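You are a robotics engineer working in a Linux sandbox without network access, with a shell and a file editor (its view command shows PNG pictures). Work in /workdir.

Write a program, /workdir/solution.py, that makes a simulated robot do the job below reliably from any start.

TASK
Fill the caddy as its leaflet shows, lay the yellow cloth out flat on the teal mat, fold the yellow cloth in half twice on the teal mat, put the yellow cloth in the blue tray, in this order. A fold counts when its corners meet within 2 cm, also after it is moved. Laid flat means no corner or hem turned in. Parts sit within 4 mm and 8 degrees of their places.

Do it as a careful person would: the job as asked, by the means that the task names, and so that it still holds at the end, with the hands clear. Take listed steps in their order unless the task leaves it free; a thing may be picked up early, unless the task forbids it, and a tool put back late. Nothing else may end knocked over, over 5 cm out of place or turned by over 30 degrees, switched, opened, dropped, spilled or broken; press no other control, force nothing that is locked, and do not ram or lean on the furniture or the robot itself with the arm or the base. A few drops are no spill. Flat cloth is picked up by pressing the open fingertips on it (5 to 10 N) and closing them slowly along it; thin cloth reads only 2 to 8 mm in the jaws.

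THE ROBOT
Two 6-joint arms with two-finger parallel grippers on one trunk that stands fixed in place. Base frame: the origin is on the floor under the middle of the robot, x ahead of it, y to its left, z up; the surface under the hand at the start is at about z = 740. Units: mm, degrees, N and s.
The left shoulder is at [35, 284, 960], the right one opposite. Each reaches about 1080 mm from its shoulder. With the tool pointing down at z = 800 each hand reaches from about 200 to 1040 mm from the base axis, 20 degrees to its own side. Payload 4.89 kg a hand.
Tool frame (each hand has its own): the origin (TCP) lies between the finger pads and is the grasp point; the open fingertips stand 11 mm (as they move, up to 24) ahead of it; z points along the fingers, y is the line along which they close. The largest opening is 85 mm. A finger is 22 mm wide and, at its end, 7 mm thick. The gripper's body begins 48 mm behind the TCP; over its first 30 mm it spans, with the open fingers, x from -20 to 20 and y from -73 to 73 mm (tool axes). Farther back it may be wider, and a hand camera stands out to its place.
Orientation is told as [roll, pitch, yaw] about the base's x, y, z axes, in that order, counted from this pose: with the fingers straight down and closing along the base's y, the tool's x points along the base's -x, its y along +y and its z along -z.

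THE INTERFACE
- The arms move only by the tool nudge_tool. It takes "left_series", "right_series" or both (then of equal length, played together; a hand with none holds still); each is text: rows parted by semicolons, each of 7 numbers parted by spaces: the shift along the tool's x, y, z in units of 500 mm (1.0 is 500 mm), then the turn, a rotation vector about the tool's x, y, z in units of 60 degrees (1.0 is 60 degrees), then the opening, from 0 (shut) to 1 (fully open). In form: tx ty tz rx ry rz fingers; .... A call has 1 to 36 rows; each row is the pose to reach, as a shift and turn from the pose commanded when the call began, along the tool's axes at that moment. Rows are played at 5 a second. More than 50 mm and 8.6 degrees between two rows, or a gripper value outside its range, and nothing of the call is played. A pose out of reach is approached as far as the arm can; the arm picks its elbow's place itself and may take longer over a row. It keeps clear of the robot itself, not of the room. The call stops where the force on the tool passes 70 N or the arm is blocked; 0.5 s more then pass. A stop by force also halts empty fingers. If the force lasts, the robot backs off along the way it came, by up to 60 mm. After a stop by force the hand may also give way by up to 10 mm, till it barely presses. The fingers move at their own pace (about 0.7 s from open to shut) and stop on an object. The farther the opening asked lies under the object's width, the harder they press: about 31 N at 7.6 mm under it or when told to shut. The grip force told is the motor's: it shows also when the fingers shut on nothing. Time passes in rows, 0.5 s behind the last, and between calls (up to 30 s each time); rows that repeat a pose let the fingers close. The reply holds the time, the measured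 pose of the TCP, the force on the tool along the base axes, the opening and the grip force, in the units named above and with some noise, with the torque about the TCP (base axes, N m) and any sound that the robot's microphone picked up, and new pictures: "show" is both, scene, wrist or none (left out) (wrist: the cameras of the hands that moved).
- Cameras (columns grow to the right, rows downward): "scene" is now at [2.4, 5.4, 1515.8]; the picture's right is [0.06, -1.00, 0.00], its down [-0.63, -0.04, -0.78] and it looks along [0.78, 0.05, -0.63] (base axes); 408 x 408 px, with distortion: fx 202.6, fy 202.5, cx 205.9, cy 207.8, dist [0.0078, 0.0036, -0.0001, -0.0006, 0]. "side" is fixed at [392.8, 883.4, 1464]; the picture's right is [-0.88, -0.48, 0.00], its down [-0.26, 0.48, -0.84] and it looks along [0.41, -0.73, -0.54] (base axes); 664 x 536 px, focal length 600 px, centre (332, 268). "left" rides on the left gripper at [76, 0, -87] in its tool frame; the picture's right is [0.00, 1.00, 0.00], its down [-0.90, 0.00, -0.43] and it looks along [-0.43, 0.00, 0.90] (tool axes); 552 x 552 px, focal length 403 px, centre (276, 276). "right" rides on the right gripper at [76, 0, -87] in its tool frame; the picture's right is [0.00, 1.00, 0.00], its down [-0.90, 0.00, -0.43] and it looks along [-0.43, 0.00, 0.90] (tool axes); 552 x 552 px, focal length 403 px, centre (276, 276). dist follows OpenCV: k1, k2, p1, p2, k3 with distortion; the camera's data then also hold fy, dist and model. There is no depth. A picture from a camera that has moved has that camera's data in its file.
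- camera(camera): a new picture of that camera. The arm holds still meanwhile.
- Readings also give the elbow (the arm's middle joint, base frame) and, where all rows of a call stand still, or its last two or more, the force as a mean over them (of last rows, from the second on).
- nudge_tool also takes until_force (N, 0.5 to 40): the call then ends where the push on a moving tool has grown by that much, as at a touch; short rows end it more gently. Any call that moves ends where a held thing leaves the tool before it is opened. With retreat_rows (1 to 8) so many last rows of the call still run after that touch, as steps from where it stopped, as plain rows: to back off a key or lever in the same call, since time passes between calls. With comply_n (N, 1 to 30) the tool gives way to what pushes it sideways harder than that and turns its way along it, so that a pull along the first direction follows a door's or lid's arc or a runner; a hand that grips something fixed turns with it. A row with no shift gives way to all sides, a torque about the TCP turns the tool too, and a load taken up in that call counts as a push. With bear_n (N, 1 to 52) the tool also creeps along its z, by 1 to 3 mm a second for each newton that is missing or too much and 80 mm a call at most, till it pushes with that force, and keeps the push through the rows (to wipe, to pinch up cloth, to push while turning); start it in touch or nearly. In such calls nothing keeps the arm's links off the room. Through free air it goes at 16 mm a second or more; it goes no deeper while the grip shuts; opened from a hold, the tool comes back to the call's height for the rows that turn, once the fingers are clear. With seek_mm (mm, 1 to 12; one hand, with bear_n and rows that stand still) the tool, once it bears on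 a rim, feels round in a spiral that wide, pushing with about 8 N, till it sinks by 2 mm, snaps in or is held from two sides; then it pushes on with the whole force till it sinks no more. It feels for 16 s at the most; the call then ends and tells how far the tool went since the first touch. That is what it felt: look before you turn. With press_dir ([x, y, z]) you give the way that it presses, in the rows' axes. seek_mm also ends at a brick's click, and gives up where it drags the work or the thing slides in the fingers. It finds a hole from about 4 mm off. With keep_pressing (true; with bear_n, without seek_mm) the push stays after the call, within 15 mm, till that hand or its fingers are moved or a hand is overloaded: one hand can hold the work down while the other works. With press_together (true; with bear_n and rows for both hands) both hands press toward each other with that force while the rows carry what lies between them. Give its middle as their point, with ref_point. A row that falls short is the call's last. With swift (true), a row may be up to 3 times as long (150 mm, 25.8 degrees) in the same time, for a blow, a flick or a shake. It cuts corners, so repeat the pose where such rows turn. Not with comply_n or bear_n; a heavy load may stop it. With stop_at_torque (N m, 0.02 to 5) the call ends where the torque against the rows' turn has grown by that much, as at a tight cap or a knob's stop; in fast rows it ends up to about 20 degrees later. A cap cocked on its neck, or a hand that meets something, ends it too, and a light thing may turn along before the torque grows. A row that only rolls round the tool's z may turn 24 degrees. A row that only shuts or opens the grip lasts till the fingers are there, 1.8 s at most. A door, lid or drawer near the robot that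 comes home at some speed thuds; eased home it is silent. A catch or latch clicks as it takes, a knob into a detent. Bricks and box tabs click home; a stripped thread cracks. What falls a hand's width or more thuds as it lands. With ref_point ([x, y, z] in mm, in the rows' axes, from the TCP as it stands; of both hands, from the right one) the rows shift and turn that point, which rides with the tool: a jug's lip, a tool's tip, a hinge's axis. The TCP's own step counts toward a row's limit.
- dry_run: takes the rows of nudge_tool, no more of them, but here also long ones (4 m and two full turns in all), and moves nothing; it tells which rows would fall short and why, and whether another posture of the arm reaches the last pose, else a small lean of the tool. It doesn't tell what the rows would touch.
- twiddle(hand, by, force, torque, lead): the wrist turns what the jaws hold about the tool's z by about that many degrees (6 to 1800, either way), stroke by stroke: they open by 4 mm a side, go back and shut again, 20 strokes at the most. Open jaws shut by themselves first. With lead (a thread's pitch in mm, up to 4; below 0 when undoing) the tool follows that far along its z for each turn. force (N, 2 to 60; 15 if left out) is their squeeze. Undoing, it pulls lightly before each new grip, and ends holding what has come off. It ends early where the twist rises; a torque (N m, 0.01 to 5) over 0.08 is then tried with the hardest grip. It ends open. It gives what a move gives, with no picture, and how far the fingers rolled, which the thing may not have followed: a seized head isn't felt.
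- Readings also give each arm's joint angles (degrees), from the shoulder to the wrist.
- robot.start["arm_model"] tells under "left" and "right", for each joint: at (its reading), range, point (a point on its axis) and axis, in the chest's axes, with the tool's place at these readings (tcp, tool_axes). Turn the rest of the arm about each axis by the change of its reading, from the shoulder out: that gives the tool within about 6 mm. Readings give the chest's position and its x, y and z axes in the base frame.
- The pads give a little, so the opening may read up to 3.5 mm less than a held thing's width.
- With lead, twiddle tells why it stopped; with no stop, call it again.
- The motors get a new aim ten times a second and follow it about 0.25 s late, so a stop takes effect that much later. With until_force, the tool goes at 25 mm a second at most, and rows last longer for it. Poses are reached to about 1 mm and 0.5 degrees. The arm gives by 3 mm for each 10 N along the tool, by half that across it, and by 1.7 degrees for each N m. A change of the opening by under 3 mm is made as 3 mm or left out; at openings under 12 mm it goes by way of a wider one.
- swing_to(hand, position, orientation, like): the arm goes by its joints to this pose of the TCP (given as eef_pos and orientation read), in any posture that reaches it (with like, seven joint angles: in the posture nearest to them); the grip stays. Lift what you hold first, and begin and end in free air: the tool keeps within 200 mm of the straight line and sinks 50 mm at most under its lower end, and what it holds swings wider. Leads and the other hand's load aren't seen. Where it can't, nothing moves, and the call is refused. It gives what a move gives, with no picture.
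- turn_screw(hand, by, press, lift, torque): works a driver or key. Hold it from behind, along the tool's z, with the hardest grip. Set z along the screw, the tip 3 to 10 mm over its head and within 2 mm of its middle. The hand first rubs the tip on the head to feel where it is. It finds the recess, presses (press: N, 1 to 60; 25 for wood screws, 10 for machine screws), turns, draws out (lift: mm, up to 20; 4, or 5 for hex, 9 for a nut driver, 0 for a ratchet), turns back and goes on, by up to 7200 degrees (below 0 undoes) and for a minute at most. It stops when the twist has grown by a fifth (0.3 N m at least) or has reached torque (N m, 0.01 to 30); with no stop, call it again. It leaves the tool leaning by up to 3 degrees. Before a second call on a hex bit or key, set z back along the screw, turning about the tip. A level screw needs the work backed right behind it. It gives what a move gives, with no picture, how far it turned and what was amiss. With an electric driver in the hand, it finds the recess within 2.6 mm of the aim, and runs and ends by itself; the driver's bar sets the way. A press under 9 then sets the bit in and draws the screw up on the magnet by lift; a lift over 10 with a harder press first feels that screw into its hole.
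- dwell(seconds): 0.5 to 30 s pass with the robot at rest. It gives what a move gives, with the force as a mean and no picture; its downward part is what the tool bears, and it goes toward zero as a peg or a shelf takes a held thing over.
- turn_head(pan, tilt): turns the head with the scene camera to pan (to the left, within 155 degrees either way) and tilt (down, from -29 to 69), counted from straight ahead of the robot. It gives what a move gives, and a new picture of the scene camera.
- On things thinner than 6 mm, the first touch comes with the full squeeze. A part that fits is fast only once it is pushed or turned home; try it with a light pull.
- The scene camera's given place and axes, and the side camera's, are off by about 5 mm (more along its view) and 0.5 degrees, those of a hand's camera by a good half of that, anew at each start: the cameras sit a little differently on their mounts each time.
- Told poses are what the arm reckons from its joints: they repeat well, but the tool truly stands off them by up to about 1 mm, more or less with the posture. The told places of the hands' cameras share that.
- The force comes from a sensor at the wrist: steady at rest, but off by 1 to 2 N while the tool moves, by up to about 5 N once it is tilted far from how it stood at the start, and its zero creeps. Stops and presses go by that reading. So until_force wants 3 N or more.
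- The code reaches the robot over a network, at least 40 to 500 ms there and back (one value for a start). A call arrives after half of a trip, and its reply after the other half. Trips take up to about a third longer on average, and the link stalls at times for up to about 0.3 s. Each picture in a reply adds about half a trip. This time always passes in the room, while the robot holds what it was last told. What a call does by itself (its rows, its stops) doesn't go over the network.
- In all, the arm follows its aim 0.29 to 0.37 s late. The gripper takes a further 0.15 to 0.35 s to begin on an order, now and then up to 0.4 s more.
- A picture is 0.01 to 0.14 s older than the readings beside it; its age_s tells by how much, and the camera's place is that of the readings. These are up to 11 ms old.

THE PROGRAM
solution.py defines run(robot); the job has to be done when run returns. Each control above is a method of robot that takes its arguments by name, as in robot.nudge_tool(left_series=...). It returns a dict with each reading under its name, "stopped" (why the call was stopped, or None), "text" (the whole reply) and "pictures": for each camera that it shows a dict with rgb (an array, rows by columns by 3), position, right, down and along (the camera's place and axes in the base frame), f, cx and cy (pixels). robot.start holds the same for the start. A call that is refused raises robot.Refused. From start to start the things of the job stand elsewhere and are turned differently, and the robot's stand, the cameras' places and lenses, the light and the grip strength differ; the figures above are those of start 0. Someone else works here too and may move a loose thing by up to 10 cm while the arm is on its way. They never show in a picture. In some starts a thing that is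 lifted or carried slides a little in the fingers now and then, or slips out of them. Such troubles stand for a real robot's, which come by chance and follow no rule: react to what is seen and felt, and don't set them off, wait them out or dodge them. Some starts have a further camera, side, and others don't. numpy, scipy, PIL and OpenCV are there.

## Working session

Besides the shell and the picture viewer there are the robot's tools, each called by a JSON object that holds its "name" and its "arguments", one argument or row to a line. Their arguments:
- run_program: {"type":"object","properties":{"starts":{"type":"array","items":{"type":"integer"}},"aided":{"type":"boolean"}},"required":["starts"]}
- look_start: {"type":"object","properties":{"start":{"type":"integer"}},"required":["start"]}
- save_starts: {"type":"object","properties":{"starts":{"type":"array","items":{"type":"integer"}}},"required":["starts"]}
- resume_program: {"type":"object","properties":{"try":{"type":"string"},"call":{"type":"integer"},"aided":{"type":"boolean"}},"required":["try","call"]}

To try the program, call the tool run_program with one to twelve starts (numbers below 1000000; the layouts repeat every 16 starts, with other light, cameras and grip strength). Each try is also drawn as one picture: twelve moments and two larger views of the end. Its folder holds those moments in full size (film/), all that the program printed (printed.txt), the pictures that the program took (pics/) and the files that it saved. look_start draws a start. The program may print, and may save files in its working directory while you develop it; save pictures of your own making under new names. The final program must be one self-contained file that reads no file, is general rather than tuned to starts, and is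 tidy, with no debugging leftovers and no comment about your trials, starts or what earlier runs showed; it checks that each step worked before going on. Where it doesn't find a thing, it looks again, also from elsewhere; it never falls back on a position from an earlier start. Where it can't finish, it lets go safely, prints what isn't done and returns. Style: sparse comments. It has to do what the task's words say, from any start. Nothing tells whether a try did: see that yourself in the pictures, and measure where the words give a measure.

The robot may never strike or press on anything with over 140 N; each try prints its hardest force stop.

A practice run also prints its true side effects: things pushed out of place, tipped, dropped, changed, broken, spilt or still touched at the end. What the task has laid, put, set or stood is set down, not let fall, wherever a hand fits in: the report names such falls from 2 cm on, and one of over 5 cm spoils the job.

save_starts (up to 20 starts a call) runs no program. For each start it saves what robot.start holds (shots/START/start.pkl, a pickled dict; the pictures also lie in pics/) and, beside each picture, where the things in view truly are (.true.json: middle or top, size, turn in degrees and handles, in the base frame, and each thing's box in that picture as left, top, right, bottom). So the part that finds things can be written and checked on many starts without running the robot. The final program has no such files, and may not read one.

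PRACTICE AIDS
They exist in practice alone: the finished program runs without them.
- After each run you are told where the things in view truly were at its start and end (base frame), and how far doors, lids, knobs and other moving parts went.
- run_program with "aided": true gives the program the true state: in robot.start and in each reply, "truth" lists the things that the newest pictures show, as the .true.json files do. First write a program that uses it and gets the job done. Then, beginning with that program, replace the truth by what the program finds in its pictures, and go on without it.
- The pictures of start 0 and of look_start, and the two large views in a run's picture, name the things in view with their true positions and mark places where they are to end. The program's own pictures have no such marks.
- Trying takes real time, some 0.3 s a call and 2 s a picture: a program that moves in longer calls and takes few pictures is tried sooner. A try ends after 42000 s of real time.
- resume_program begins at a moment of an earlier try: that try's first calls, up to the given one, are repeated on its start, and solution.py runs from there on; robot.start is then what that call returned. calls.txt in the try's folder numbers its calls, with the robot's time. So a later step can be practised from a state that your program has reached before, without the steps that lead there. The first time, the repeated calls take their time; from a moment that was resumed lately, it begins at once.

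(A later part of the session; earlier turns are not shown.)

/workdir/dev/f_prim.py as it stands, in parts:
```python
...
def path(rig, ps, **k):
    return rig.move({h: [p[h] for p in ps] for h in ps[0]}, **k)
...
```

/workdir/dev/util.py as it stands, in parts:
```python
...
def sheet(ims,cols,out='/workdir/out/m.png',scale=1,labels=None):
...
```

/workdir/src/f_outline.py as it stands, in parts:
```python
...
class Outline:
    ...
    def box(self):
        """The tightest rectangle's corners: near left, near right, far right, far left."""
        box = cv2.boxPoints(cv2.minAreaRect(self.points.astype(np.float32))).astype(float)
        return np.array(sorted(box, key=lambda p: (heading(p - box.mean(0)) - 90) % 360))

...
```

View /workdir/out/m.png

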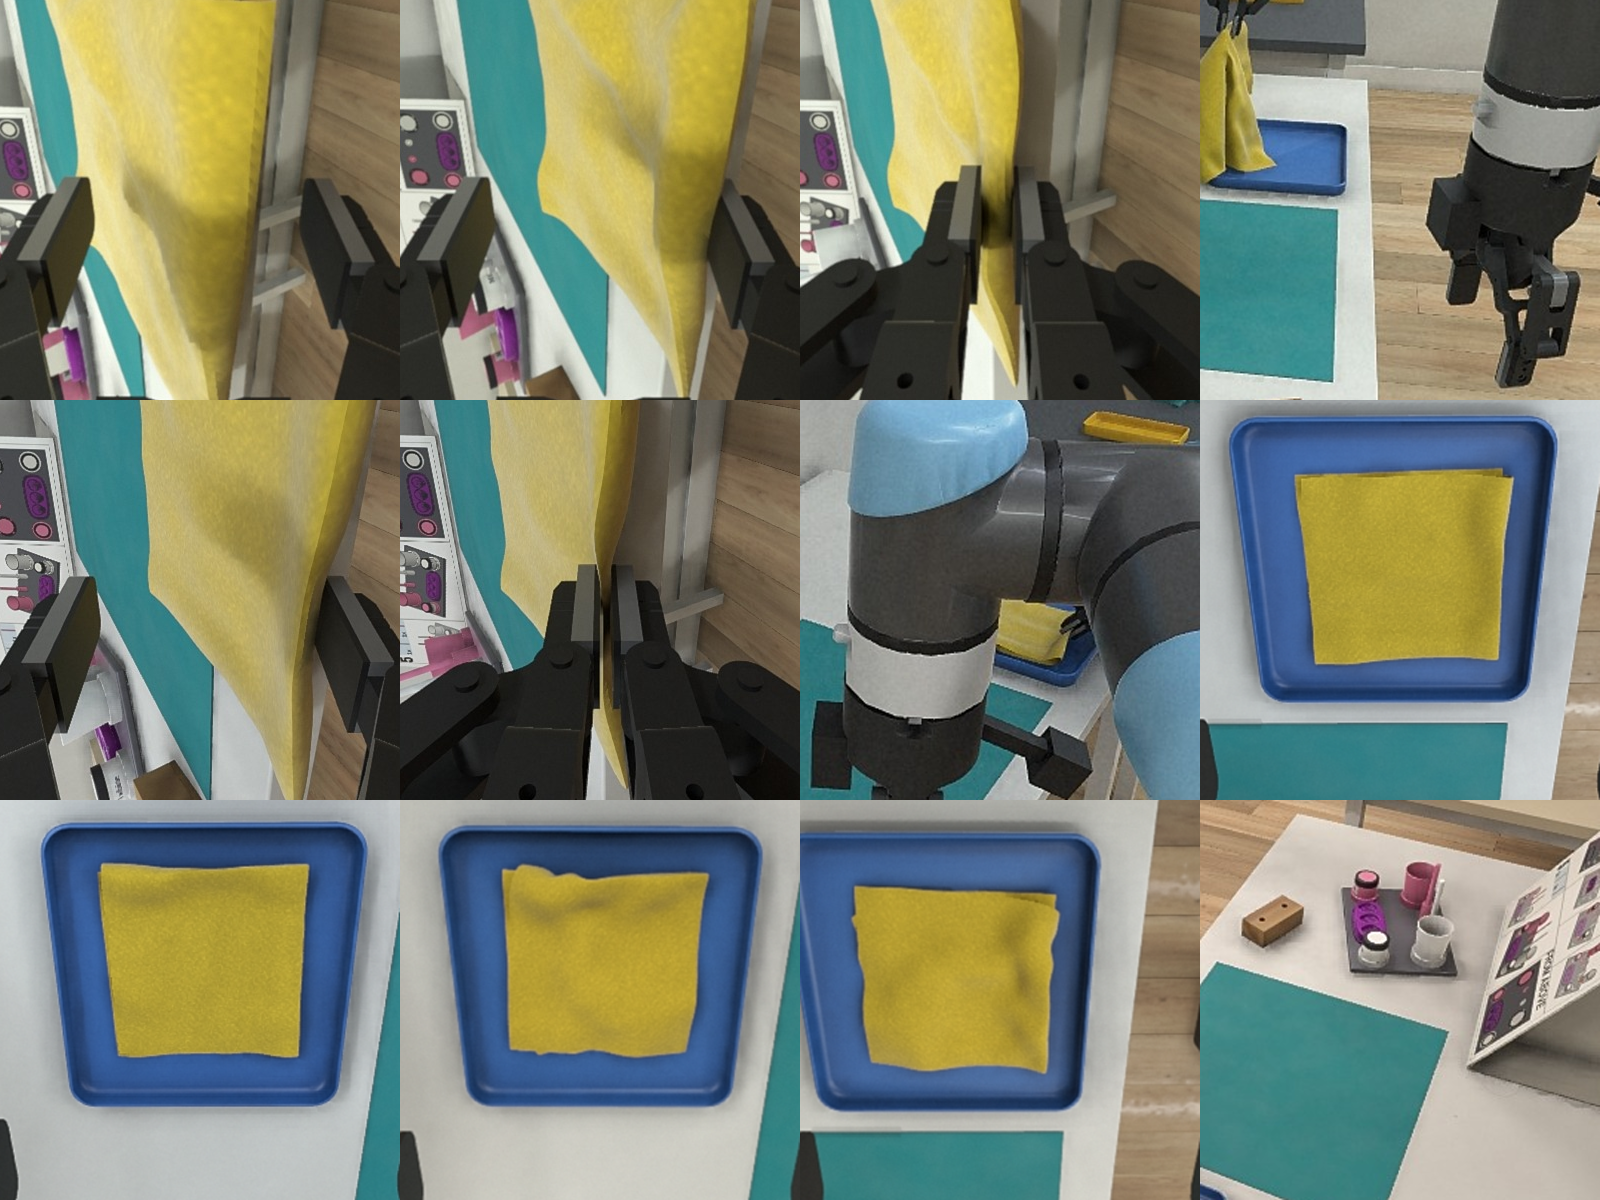

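```bash
cd /workdir && ls runs/039_start5 | grep '_0\(1[3-9]\|2[0-5]\)' | tr '\n' ' '; sed -n '/FILLED/,/^\[250/p' runs/039_start5/log.txt | grep 'tip\|clamped\|@@swept\|trailed' | cut -c1-200
```

```text
o_0142.jpg o_0151.jpg o_0172.jpg o_0181.jpg o_0190.jpg o_0208.jpg o_0215.jpg o_0215b.jpg o_0224.jpg o_0224b.jpg o_0250.jpg o_0259.jpg o_0259b.jpg p_0132_side.jpg p_0136_side.jpg p_0139_side.jpg p_0147_side.jpg p_0153_left.jpg p_0155_left.jpg p_0160_left.jpg p_0163_side.jpg p_0167_side.jpg p_0177_side.jpg p_0186_side.jpg p_0192_right.jpg p_0194_right.jpg p_0196_right.jpg p_0199_side.jpg p_0203_side.jpg p_0219_side.jpg p_0226_left.jpg p_0226_right.jpg p_0229_left.jpg p_0229_right.jpg p_0235_left.jpg p_0235_right.jpg p_0239_side.jpg p_0242_side.jpg p_0244_side.jpg p_0254_side.jpg [136 297s 389r] @@swept (0, 410, 0) [(1.6, [-296, -30, 413])] | T -337,-28,229 -251,-83,116 -320,-14,172 -316,-29,348 o=0.14 d=152,113,177,121,61,247
[139 305s 427r] @@swept (0, 90, -10) [(1.2, [75, -155, 94])] | T -52,-58,20 -205,-116,0 -102,-51,24 30,-137,47 o=0.36 d=165,124,159,117,51,241
[142 311s 447r] @trailed 0.58 36.25 False | T -52,-58,20 -205,-116,0 -102,-51,24 30,-137,47 o=0.36 d=165,124,159,117,51,241
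[151 331s 516r] @tip -17.51 | T -106,-58,19 -256,-119,-8 -155,-50,25 -27,-147,43 o=0.35 d=164,127,162,121,50,236
[160 346s 556r] @@clamped [1.2] | T -106,-58,19 -256,-119,4 -155,-50,24 -27,-147,43 o=0.36 d=163,124,162,121,50,234
[163 353s 588r] @@swept (0, 320, 0) [(1.2, [-295, 85, 328]), (1.2, [-296, -145, 327])] | T -241,-14,222 -294,86,333 -234,36,238 -306,-115,271 o=0.27 d=159,123,171,130,53,211
[167 365s 646r] @@swept (0, 15, -5) [(1.2, [5, 132, 21]), (1.2, [4, -191, 20])] | T 84,-64,2 6,133,26 -128,-52,2 4,-139,22 o=0.38 d=213,230,159,111,212,272
[172 372s 666r] @trailed 0.39 112.13 False | T 79,-46,2 6,133,26 -131,-39,2 -6,-94,9 o=0.37 d=195,221,137,98,210,228
[181 393s 718r] @tip 43.46 | T 12,-39,2 -63,133,28 -198,-48,0 -68,-93,6 o=0.37 d=189,228,138,97,210,227
[190 413s 781r] @tip -27.73 | T -53,-41,2 -133,133,30 -265,-49,-8 -136,-95,5 o=0.38 d=194,228,138,99,212,229
[196 424s 811r] @@clamped [2.0] | T -54,-41,2 -133,133,30 -266,-48,11 -137,-95,5 o=0.38 d=193,225,137,99,212,229
[199 431s 843r] @@swept (0, 320, 0) [(1.2, [-296, 63, 328]), (1.6, [-296, -121, 328])] | T -255,91,60 -296,65,333 -296,-128,341 -338,-167,54 o=0.19 d=277,193,293,271,359,365
[203 443s 895r] @@swept (0, 15, -5) [(1.2, [74, 105, 20]), (1.6, [74, -163, 19])] | T -185,90,2 75,105,25 76,-167,32 -194,-175,2 o=0.85 d=261,272,272,265,368,389
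[208 450s 925r] @trailed 0.94 46.0 True | T -183,90,2 113,81,2 76,-167,32 -194,-176,2 o=0.89 d=296,253,272,266,366,400
[235 504s 1065r] @@clamped [2.0, 1.6] | T -261,90,6 34,94,2 33,-167,5 -260,-171,6 o=0.91 d=295,261,293,261,390,396
[239 510s 1099r] @@swept (-100, 326.0, 15) [(2.0, [-52, 107, 329]), (1.6, [-52, -137, 329])] | T -55,108,339 -93,111,45 -73,-146,43 -54,-151,338 o=0.14 d=296,258,296,259,390,395
[242 516s 1126r] @@swept (-300, 293.0, 25) [(2.0, [148, 111, 296]), (1.6, [149, -140, 296])] | T 144,112,304 126,111,9 152,-148,9 144,-154,303 o=0.08 d=296,260,294,266,393,396
[244 522s 1152r] @@swept (0, 8, 52) [(2.0, [-152, 109, 11]), (1.6, [-153, -140, 12])] | T -159,110,16 131,113,2 134,-148,4 -161,-153,18 o=0.93 d=290,261,295,263,391,395
```

```bash
cd /workdir && python3 - <<'EOF'
import sys; sys.path.insert(0,'dev')
from util import *
import glob
a='runs/039_start5/'
def rd(f,box=None):
    im=np.array(Image.open(f).convert('RGB'))
    if box: im=im[box[1]:box[3],box[0]:box[2]]
    return cv2.resize(im,(400,400),interpolation=cv2.INTER_AREA)
ims=[rd(a+f) for f in 'o_0142.jpg o_0151.jpg p_0153_left.jpg p_0160_left.jpg o_0172.jpg o_0190.jpg p_0192_right.jpg p_0196_right.jpg o_0208.jpg o_0215.jpg o_0224.jpg o_0250.jpg'.split()]
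sheet(ims,4)
EOF
```

```text
(no output)
```

View /workdir/out/m.png

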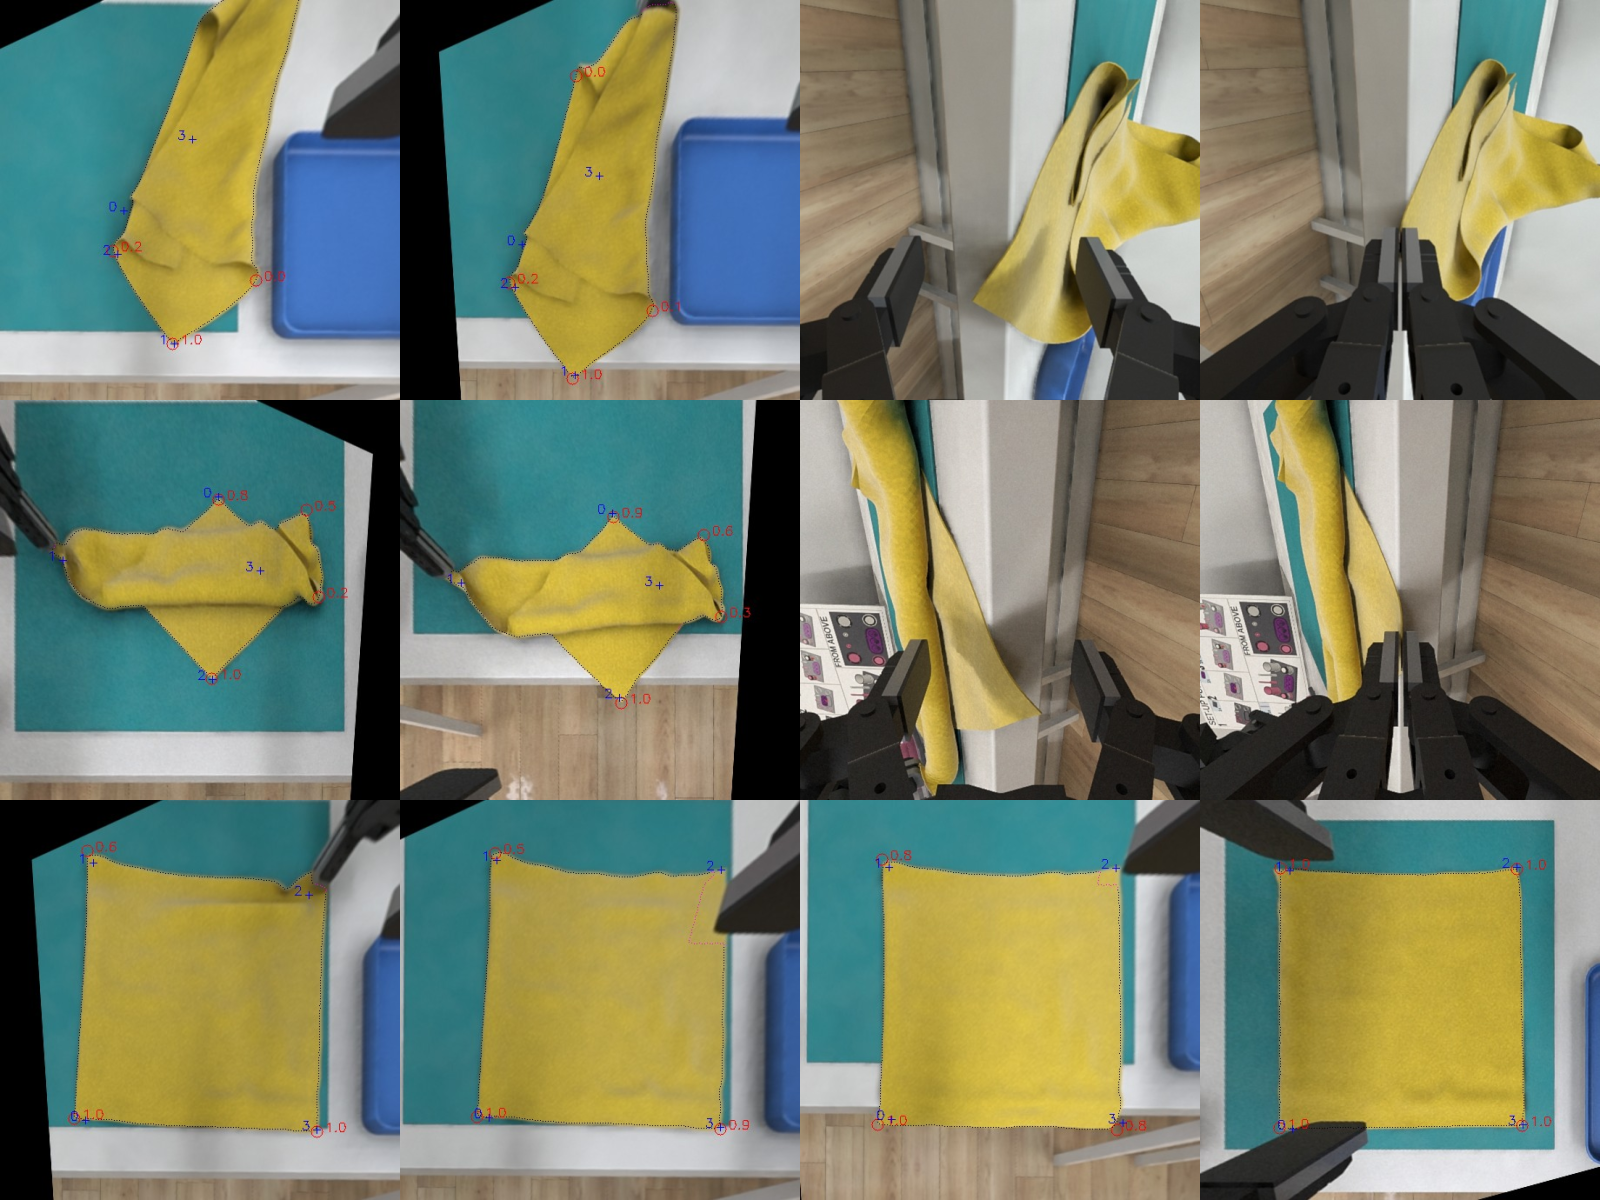

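```bash
cd /workdir && cat src/e_caddy.py
```

```text
# ---------------------------------------------------------------- filling the caddy

class Part:
    """A part of the set: how it looks, how it is held and where it belongs in the caddy."""

    # width in the jaws, squeeze, height of the hold, how far ahead of the TCP the hold lies, height, radius
    SIZES = {"mould": (46.0, 5.0, 11.5, 17.0, 16.0, 25.0), "pot": (41.5, 5.0, 32.0, 7.0, 41.0, 21.0),
             "cup": (55.0, 7.0, 52.0, 7.0, 62.0, 28.0), "rod": (9.0, 7.0, 92.0, 10.0, 110.0, 5.0)}

    def __init__(self, kind, colour):
        self.kind, self.colour, self.name = kind, colour, f"{colour} {kind}"
        self.width, self.squeeze, self.hold, self.ahead, self.height, self.radius = self.SIZES[kind]
        self.opening, self.lift = self.width + 19, 58 if kind == "rod" else 26
        self.where, self.seated = None, False
        if kind == "mould":
            self.shape, self.seat, self.rim = MOULD, at(MOULD_SEAT, CADDY_FLOOR), 6.0
            self.columns = np.array([(x, 0, self.height, self.radius) for x in (-28, 0, 28)])
            self.foot = oblong(102, 47, 0, 24)
        else:
            x, y, _, _, top = RINGS[kind]
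            self.shape = None if kind == "rod" else {"pot": pot_shape, "cup": cup_shape}[kind](colour)
            self.seat, self.rim = np.array([SIDES[colour] * x, y, CADDY_FLOOR]), min(top - CADDY_FLOOR, 30)
            self.columns = np.array([(0, 0, self.height, self.radius)])
            self.foot = circle(self.radius, 0, 14)

    def grasp(self, where, yaw, lean):
        axes = axes_of(pose_of((0, 0, 0), yaw, lean))
        hold = self.hold + (11 * abs(np.sin(np.radians(lean))) if self.kind == "mould" else 0)
        return pose_of(where[:3] + hold * UP - self.ahead * axes[:, 2], yaw, lean)


class Hold:
    """How a part sits in a hand."""

    def __init__(self, rig, hand, part, where):
        self.rig, self.hand, self.part, self.lean = rig, hand, part, rig.pose(hand)[4]
        self.take(where)
        self.foot[1] = 0.0

    def take(self, where):
        pose = self.rig.pose(self.hand)
        self.foot = (where[:3] - pose[:3]) @ axes_of(pose)
        self.axes = axes_of(pose).T @ tilt_of(where) @ spin(where[3])

    def where(self):
        pose = self.rig.pose(self.hand)
        axes = axes_of(pose) @ self.axes
        tilt = np.degrees(np.cross(UP, axes[:, 2]))
        return np.r_[pose[:3] + axes_of(pose) @ self.foot, heading(axes[:, 0]), tilt[:2]]

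    def pose_for(self, goal, yaw):
        """The tool pose that stands the part upright at the goal."""
        axes = spin(goal[3] if self.part.kind == "mould" else yaw) @ self.axes.T
        return pose_with(goal[:3] - axes @ self.foot, axes)

    def load(self):
        """Points of the part in tool axes, with room for it to slide down."""
        return np.vstack([self.part.foot + z * UP for z in (-10, min(self.part.height, 30))]) @ self.axes.T + self.foot

    def lost(self):
        return self.rig.reply[self.hand + "_gripper_force"] < 0.8

    def measure(self, view, touched=False):
        """Finds where the part has slid to in the fingers. After a touch its height is known."""
        part, expected, yaw = self.part, self.where(), self.rig.pose(self.hand)[3]
        shape = held_shape(part.kind, self.rig.gap(self.hand))
        ahead, aside = (np.r_[toward(yaw + a), 0, 0, 0, 0] for a in (0, 90))
        swing = np.roll(aside, 4) - np.radians(part.hold) * ahead
        sway = np.roll(ahead, 4) + np.radians(part.hold) * aside
        twist = [YAW] * (part.kind == "mould")
        enough = 0.6 if twist else 0.85
        where = shape.fit([view], expected, [X, Y] + twist, (7, 4, 2))
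        best = (shape.support(view, where)[0] * (norm(where[:2] - expected[:2]) < 2), where)
        free = [(0.1 if touched else 8) * Z, (5 if twist else 1) * ahead, 0.7 * aside, (2 if touched else 0.7) * swing, 2 * sway]
        starts = itertools.product((0,) if touched else (0, 6, 12, 18), (0, 4, -4, 9, -9), (0, 4, -4))
        for drop, a, b in sorted(starts, key=lambda s: s[0] / 3 + abs(s[1]) + abs(s[2])):
            if best[0] < enough:
                where = shape.fit([view], expected - drop * Z + a * swing + b * sway, free + twist, (12, 7, 4, 2), firm=2.0)
                best = max(best, (shape.support(view, where)[0] - 0.01 * (abs(a) + abs(b)), where), key=lambda pair: pair[0])
        note("hold", round(best[0], 2), np.r_[own_axes(best[1], expected), (best[1] - expected)[2:]])
        if best[0] > enough - 0.15:
            self.take(best[1])


class Filler:
    """Puts the parts into the caddy in the leaflet's order."""

    LEANS = (0, 9, -9, 17, -17, 25, -25, 33, -33)

    def __init__(self, bench):
        self.bench, self.rig = bench, bench.rig

    def run(self, views):
        bench = self.bench
        bench.park("right")
        for part in bench.parts:
            if part.kind != "rod":
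                part.where = self.spot(part, views, bench.mat[:2], 300)
        self.find_block()
        for part in bench.parts:
            if part.where is None:
                self.find(part)
        for part in bench.parts:
            for _ in range(7):
                if not part.seated:
                    self.bring(part)
            if not part.seated:
                raise Trouble(f"the {part.name} is not in its place")

    def seat_of(self, part):
        caddy = self.bench.caddy
        where = placed(part.seat, caddy)
        return stand(where, where[2], caddy[3])

    # -- seeing the parts

    def spot(self, part, views, xy, span):
        """Where the pictures show this loose part, or None."""
        bench = self.bench

        def allowed(ground):
            free = (np.abs(own_axes(ground, bench.caddy)) > (120, 90)).any(-1)
            free |= np.linalg.norm(ground - part.where[:2], axis=-1) < 20 if part.where is not None else False
            return free & (np.abs(own_axes(ground, bench.mat)[..., 0]) < MAT_SIDE / 2 + 45)

        least = {"mould": 0.7, "pot": 0.7, "cup": 0.72 if part.colour == "pink" else 0.55}[part.kind]
        for view in views:
            where = bench.spot(part.shape, [view], xy, span, least, 0.55, allowed, bench.ground(xy))
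            if where is not None:
                where = part.shape.fit([view], stand(where, bench.ground(where), where[3]), reaches=(5, 3, 2))
                if part.kind == "mould":
                    where = max(where, where + 180 * YAW, key=lambda w: WELLS.support(view, w)[0])
                return where
        return None

    def spot_rods(self, view, xy, span):
        """Finds the block and which rod stands in which of its holes."""
        bench = self.bench
        block = bench.spot(BLOCK, [view], xy, span, 0.7)
        if block is None:
            return None
        bench.block = block
        holes = [stand(placed([x, 0, 0], block), bench.table + 5) for x in (-28, 28)]
        waiting = [part for part in bench.parts if part.kind == "rod" and not part.seated]
        for part in waiting:
            shares = [view.shows("pink" if part.colour == "pink" else "pale", placed(np.outer(range(33, 52, 2), UP), hole))
                      for hole in holes]
            k = int(np.argmax([share for share, _ in shares]))
            part.where = holes[k] if shares[k][0] > 0.6 else None
        return block

    def find_block(self):
        bench = self.bench
        first = bench.on_mat(-150, 310)[:2] if bench.block is None else bench.block[:2]
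        bench.search("rod block", lambda view, xy: self.spot_rods(view, xy, 200), first)

    def find(self, part):
        bench = self.bench
        if part.kind == "rod":
            self.find_block()
            if part.where is None:
                raise Trouble(f"the {part.name} is not in its block")
        else:
            first = bench.mat[:2] if part.where is None else part.where[:2]
            part.where = bench.search(part.name, lambda view, xy: self.spot(part, [view], xy, 220), first)

    def refresh(self, view, xy):
        """Takes note of loose parts that this picture shows somewhere else."""
        for part in self.bench.parts:
            if part.kind != "rod" and not part.seated and part.where is not None and norm(part.where[:2] - xy) < 220:
                where = self.spot(part, [view], part.where[:2], 115)
                if where is not None:
                    part.where = where

    # -- planning

    def holds(self, hand, part, where, lean, rise, gap):
        """The yaws from which this hand can hold the part there, with a cost for each."""
        arm, found = self.rig.arms[hand], {}
        for yaw in (0, 180) if part.kind == "mould" else range(0, 360, 10):
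            pose = part.grasp(where, where[3] + yaw, lean)
            if arm.reaches(pose, shifted(pose, rise * UP), backed(pose, 60)):
                room = self.bench.clearance([pose, backed(pose, 25)], gap, part).min()
                if room > 3:
                    spare, roll = arm.solve(pose)
                    found[yaw] = abs(roll) / 60 + max(0, 16 - room) / 3 + max(0, 25 - spare) / 10
                    if part.kind == "rod" and where is not part.where:
                        # From this side the rod's foot is seen against the bare plate.
                        found[yaw] += max(0, abs(wrap(yaw - 270)) - 30) / 15
        return found

    def plan(self, hand, part, goals):
        """How this hand can take the part to one of the goals: the goal, the lean and both yaws."""
        best = (np.inf, None)
        for lean in self.LEANS:
            picks = self.holds(hand, part, part.where, lean, part.lift + 14, part.opening) if abs(lean) / 8 < best[0] else {}
            for goal in goals if picks else ():
                puts = self.holds(hand, part, goal, lean, part.rim + 24, part.width + 12)
                for a, b in itertools.product(picks, puts):
                    cost = picks[a] + puts[b] + abs(lean) / 8
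                    if cost < best[0] and (a == b or part.kind != "mould"):
                        best = (cost, (goal, lean, part.where[3] + a, goal[3] + b))
        return best[1]

    def halfway(self, part):
        """Free spots on the mat, nearest to the left arm first, to hand a part over at."""
        bench = self.bench
        columns = bench.columns(part)
        spots = [bench.on_mat(x, y, MAT_HEIGHT) for x in range(-130, 131, 20) for y in range(-130, 131, 20)]
        room = [min(45, (np.linalg.norm(columns[:, :2] - s[:2], axis=1) - columns[:, 3]).min() - part.foot[:, 0].max())
                for s in spots]
        base = self.rig.arms["left"].base[:2]
        order = sorted(range(len(spots)), key=lambda k: max(norm(spots[k][:2] - base), 820) - 4 * room[k])
        return [stand(spots[k], spots[k][2], yaw) for k in order[:6] for yaw in ((0, 90) if part.kind == "mould" else (0,))]

    # -- handling

    def bring(self, part):
        """One try at taking the part to its seat, or nearer to it."""
        bench = self.bench
        seat = self.seat_of(part)
        for hand, to_seat in (("left", True), ("right", True), ("right", False), ("left", False)):
            plan = self.plan(hand, part, [seat] if to_seat else self.halfway(part))
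            if plan:
                break
        else:
            raise Trouble(f"the {part.name} is out of reach")
        goal, lean, pick_yaw, put_yaw = plan
        note("bring", part.name, hand, to_seat, lean, round(pick_yaw), round(put_yaw), part.where[:4].round(1))
        bench.park(other(hand))
        hold = self.pick(hand, part, pick_yaw, lean)
        if hold is not None:
            self.put(hold, goal, put_yaw, to_seat)

    def pick(self, hand, part, yaw, lean):
        """Takes the part up; returns the hold, or None if it has to be planned anew."""
        bench, rig = self.bench, self.rig
        was = part.where
        bench.travel(hand, backed(part.grasp(was, yaw, lean), 60), WIDE, settle=2)
        view = rig.view(hand)
        if part.kind == "rod":
            seen = self.spot_rods(view, bench.block[:2], 115) is not None and part.where is not None
        else:
            self.refresh(view, was[:2])
            seen = part.where is not was
        if not seen:
            part.where = was
            self.find(part)
            return None
        if part.kind == "mould":
            yaw += wrap(part.where[3] - was[3])
        grasp = part.grasp(part.where, yaw, lean)
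        note("seen", (part.where - was)[:4].round(1))
        if norm(part.where[:2] - was[:2]) > 12 or abs(wrap(yaw - rig.pose(hand)[3])) > 15 or \
                bench.clearance([grasp], part.opening, part)[0] < 1:
            return None
        rig.go(hand, backed(grasp, 45), gap=part.opening, settle=2)
        if rig.go(hand, grasp, step=5, settle=1, until_force=6):
            note("stopped", rig.reply["stopped"])
            rig.go(hand, backed(grasp, 60))
            return None
        rig.grip({hand: part.width - part.squeeze}, rows=3)
        here = rig.pose(hand)
        note("gripped", rig.gap(hand), rig.reply[hand + "_gripper_force"], rig.reply["stopped"])
        where = part.where if part.kind == "mould" else stand(part.where, part.where[2], yaw)
        hold = bench.holds[hand] = Hold(rig, hand, part, where)
        rig.go(hand, shifted(here, part.lift * UP), step=10)
        note("lifted", rig.gap(hand), rig.reply[hand + "_gripper_force"], rig.reply["stopped"])
        return hold

    def carry(self, hold, goal):
        """Takes the hand to the goal; tells whether the part is still in it."""
        for _ in range(4):
            if hold.lost() or not self.bench.travel(hold.hand, goal, step=24, settle=2):
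                break
            note("stopped", self.rig.reply["stopped"])
        return not hold.lost()

    def put(self, hold, goal, yaw, to_seat):
        """Carries the held part to the goal and sets it down there, or on the mat if it will not go in."""
        bench, rig, hand, part = self.bench, self.rig, hold.hand, hold.part
        touches = 0
        for attempt in range(8):
            if to_seat and attempt >= 5:
                (goal, yaw), to_seat = self.replan(hold, self.halfway(part)), False
            rim = part.rim if to_seat else 0.0
            aside = at(toward(yaw) * 12 * (part.kind == "rod"), rim + 24)
            if not self.carry(hold, shifted(hold.pose_for(goal, yaw), aside)):
                break
            view = rig.view(hand)
            note("carried", rig.gap(hand), rig.reply[hand + "_gripper_force"])
            hold.measure(view, touches > 0)
            if to_seat and not self.caddy_in(view, part, yaw):
                note("CADDY MOVED")
                bench.find_caddy(hand)
                self.move_caddy(bench.caddy)
                goal, yaw = self.replan(hold, [self.seat_of(part)])
                continue
            goal = self.seat_of(part) if to_seat else goal
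            down = hold.pose_for(goal, yaw)
            left = self.lower(hold, down, rim)
            if hold.lost() or not to_seat or left < (rim - 10 if touches and part.kind == "rod" else min(6, rim / 2 + 1)):
                break
            hold.take(hold.where() - (left - rim) * Z)
            touches += 1
        del bench.holds[hand]
        if hold.lost():
            note("LOST", hold.where())
            part.where = stand(hold.where(), bench.ground(hold.where()))
            self.find(part)
            return
        rig.grip({hand: part.width + 12}, rows=1)
        rig.go(hand, backed(rig.pose(hand), 30), backed(rig.pose(hand), 65), step=15, settle=2)
        part.where = goal
        if to_seat:
            self.confirm(rig.view(hand), part)

    def replan(self, hold, goals):
        """The first of the goals, with a yaw, at which the part can be set down as it is held."""
        part = hold.part
        for goal in goals:
            yaws = self.holds(hold.hand, part, goal, hold.lean, part.rim + 24, part.width + 12)
            if yaws and (part.kind != "rod" or goal[2] > self.bench.table + MAT_HEIGHT + 1):
                return goal, goal[3] + min(yaws, key=yaws.get)
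        raise Trouble(f"there is no place to set the {part.name} down")

    def lower(self, hold, down, rim):
        """Lowers the part till it bears; returns how far it stopped short."""
        rig, hand = self.rig, hold.hand
        rod = hold.part.kind == "rod"
        rig.go(hand, shifted(down, (rim + 14) * UP), shifted(down, (rim + 6) * UP), step=10, settle=2)
        rig.go(hand, shifted(down, -14 * UP), step=3, until_force=7 if rod else 3)
        note("down", (rig.pose(hand) - down)[:3].round(1), rig.force(hand))
        if rod and rig.pose(hand)[2] - down[2] > rim - 5 and not hold.lost():
            rig.grip({hand: rig.gaps[hand]}, bear_n=7, seek_mm=3, press_dir=list(-UP @ axes_of(down)))
            note("seek", (rig.pose(hand) - down)[:3].round(1), rig.reply["stopped"])
        return rig.pose(hand)[2] - down[2]

    def confirm(self, view, part):
        """Checks that the part sits in its seat; if not, finds where it is."""
        self.move_caddy(CADDY.fit([view], self.bench.caddy, reaches=(4, 2), firm=1.0))
        seat = self.seat_of(part)
        if part.kind == "rod":
            share = view.shows("pink" if part.colour == "pink" else "pale", placed(np.outer(range(45, 100, 3), UP), seat))[0]
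            part.seated, where = share > 0.8, seat
            note("confirm", round(share, 2))
        else:
            where = part.shape.fit([view], seat, reaches=(12, 7, 4, 2))
            support = part.shape.support(view, where)[0]
            part.seated = support > 0.5 and norm(where[:2] - seat[:2]) < 3.2 and abs(where[3] - seat[3]) < 6
            note("confirm", round(support, 2), (where - seat)[:4])
        part.where = seat if part.seated else where

    def caddy_in(self, view, part, yaw):
        """Measures the caddy anew; tells whether the picture shows the part's seat where it should be."""
        caddy = CADDY.fit([view], self.bench.caddy, reaches=(9, 5, 3, 2))
        seat = placed(part.seat, caddy)
        shape, where = (CADDY, caddy) if part.kind == "mould" else (ring_shape(part.kind), stand(seat, seat[2], yaw))
        note("caddy", (caddy - self.bench.caddy)[:4].round(2), np.round(shape.support(view, where), 2))
        if shape.support(view, where)[0] < 0.55:
            return False
        self.move_caddy(caddy)
        return True

    def move_caddy(self, caddy):
        self.bench.caddy = caddy
        for part in self.bench.parts:
            if part.seated:
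                part.where = self.seat_of(part)
```

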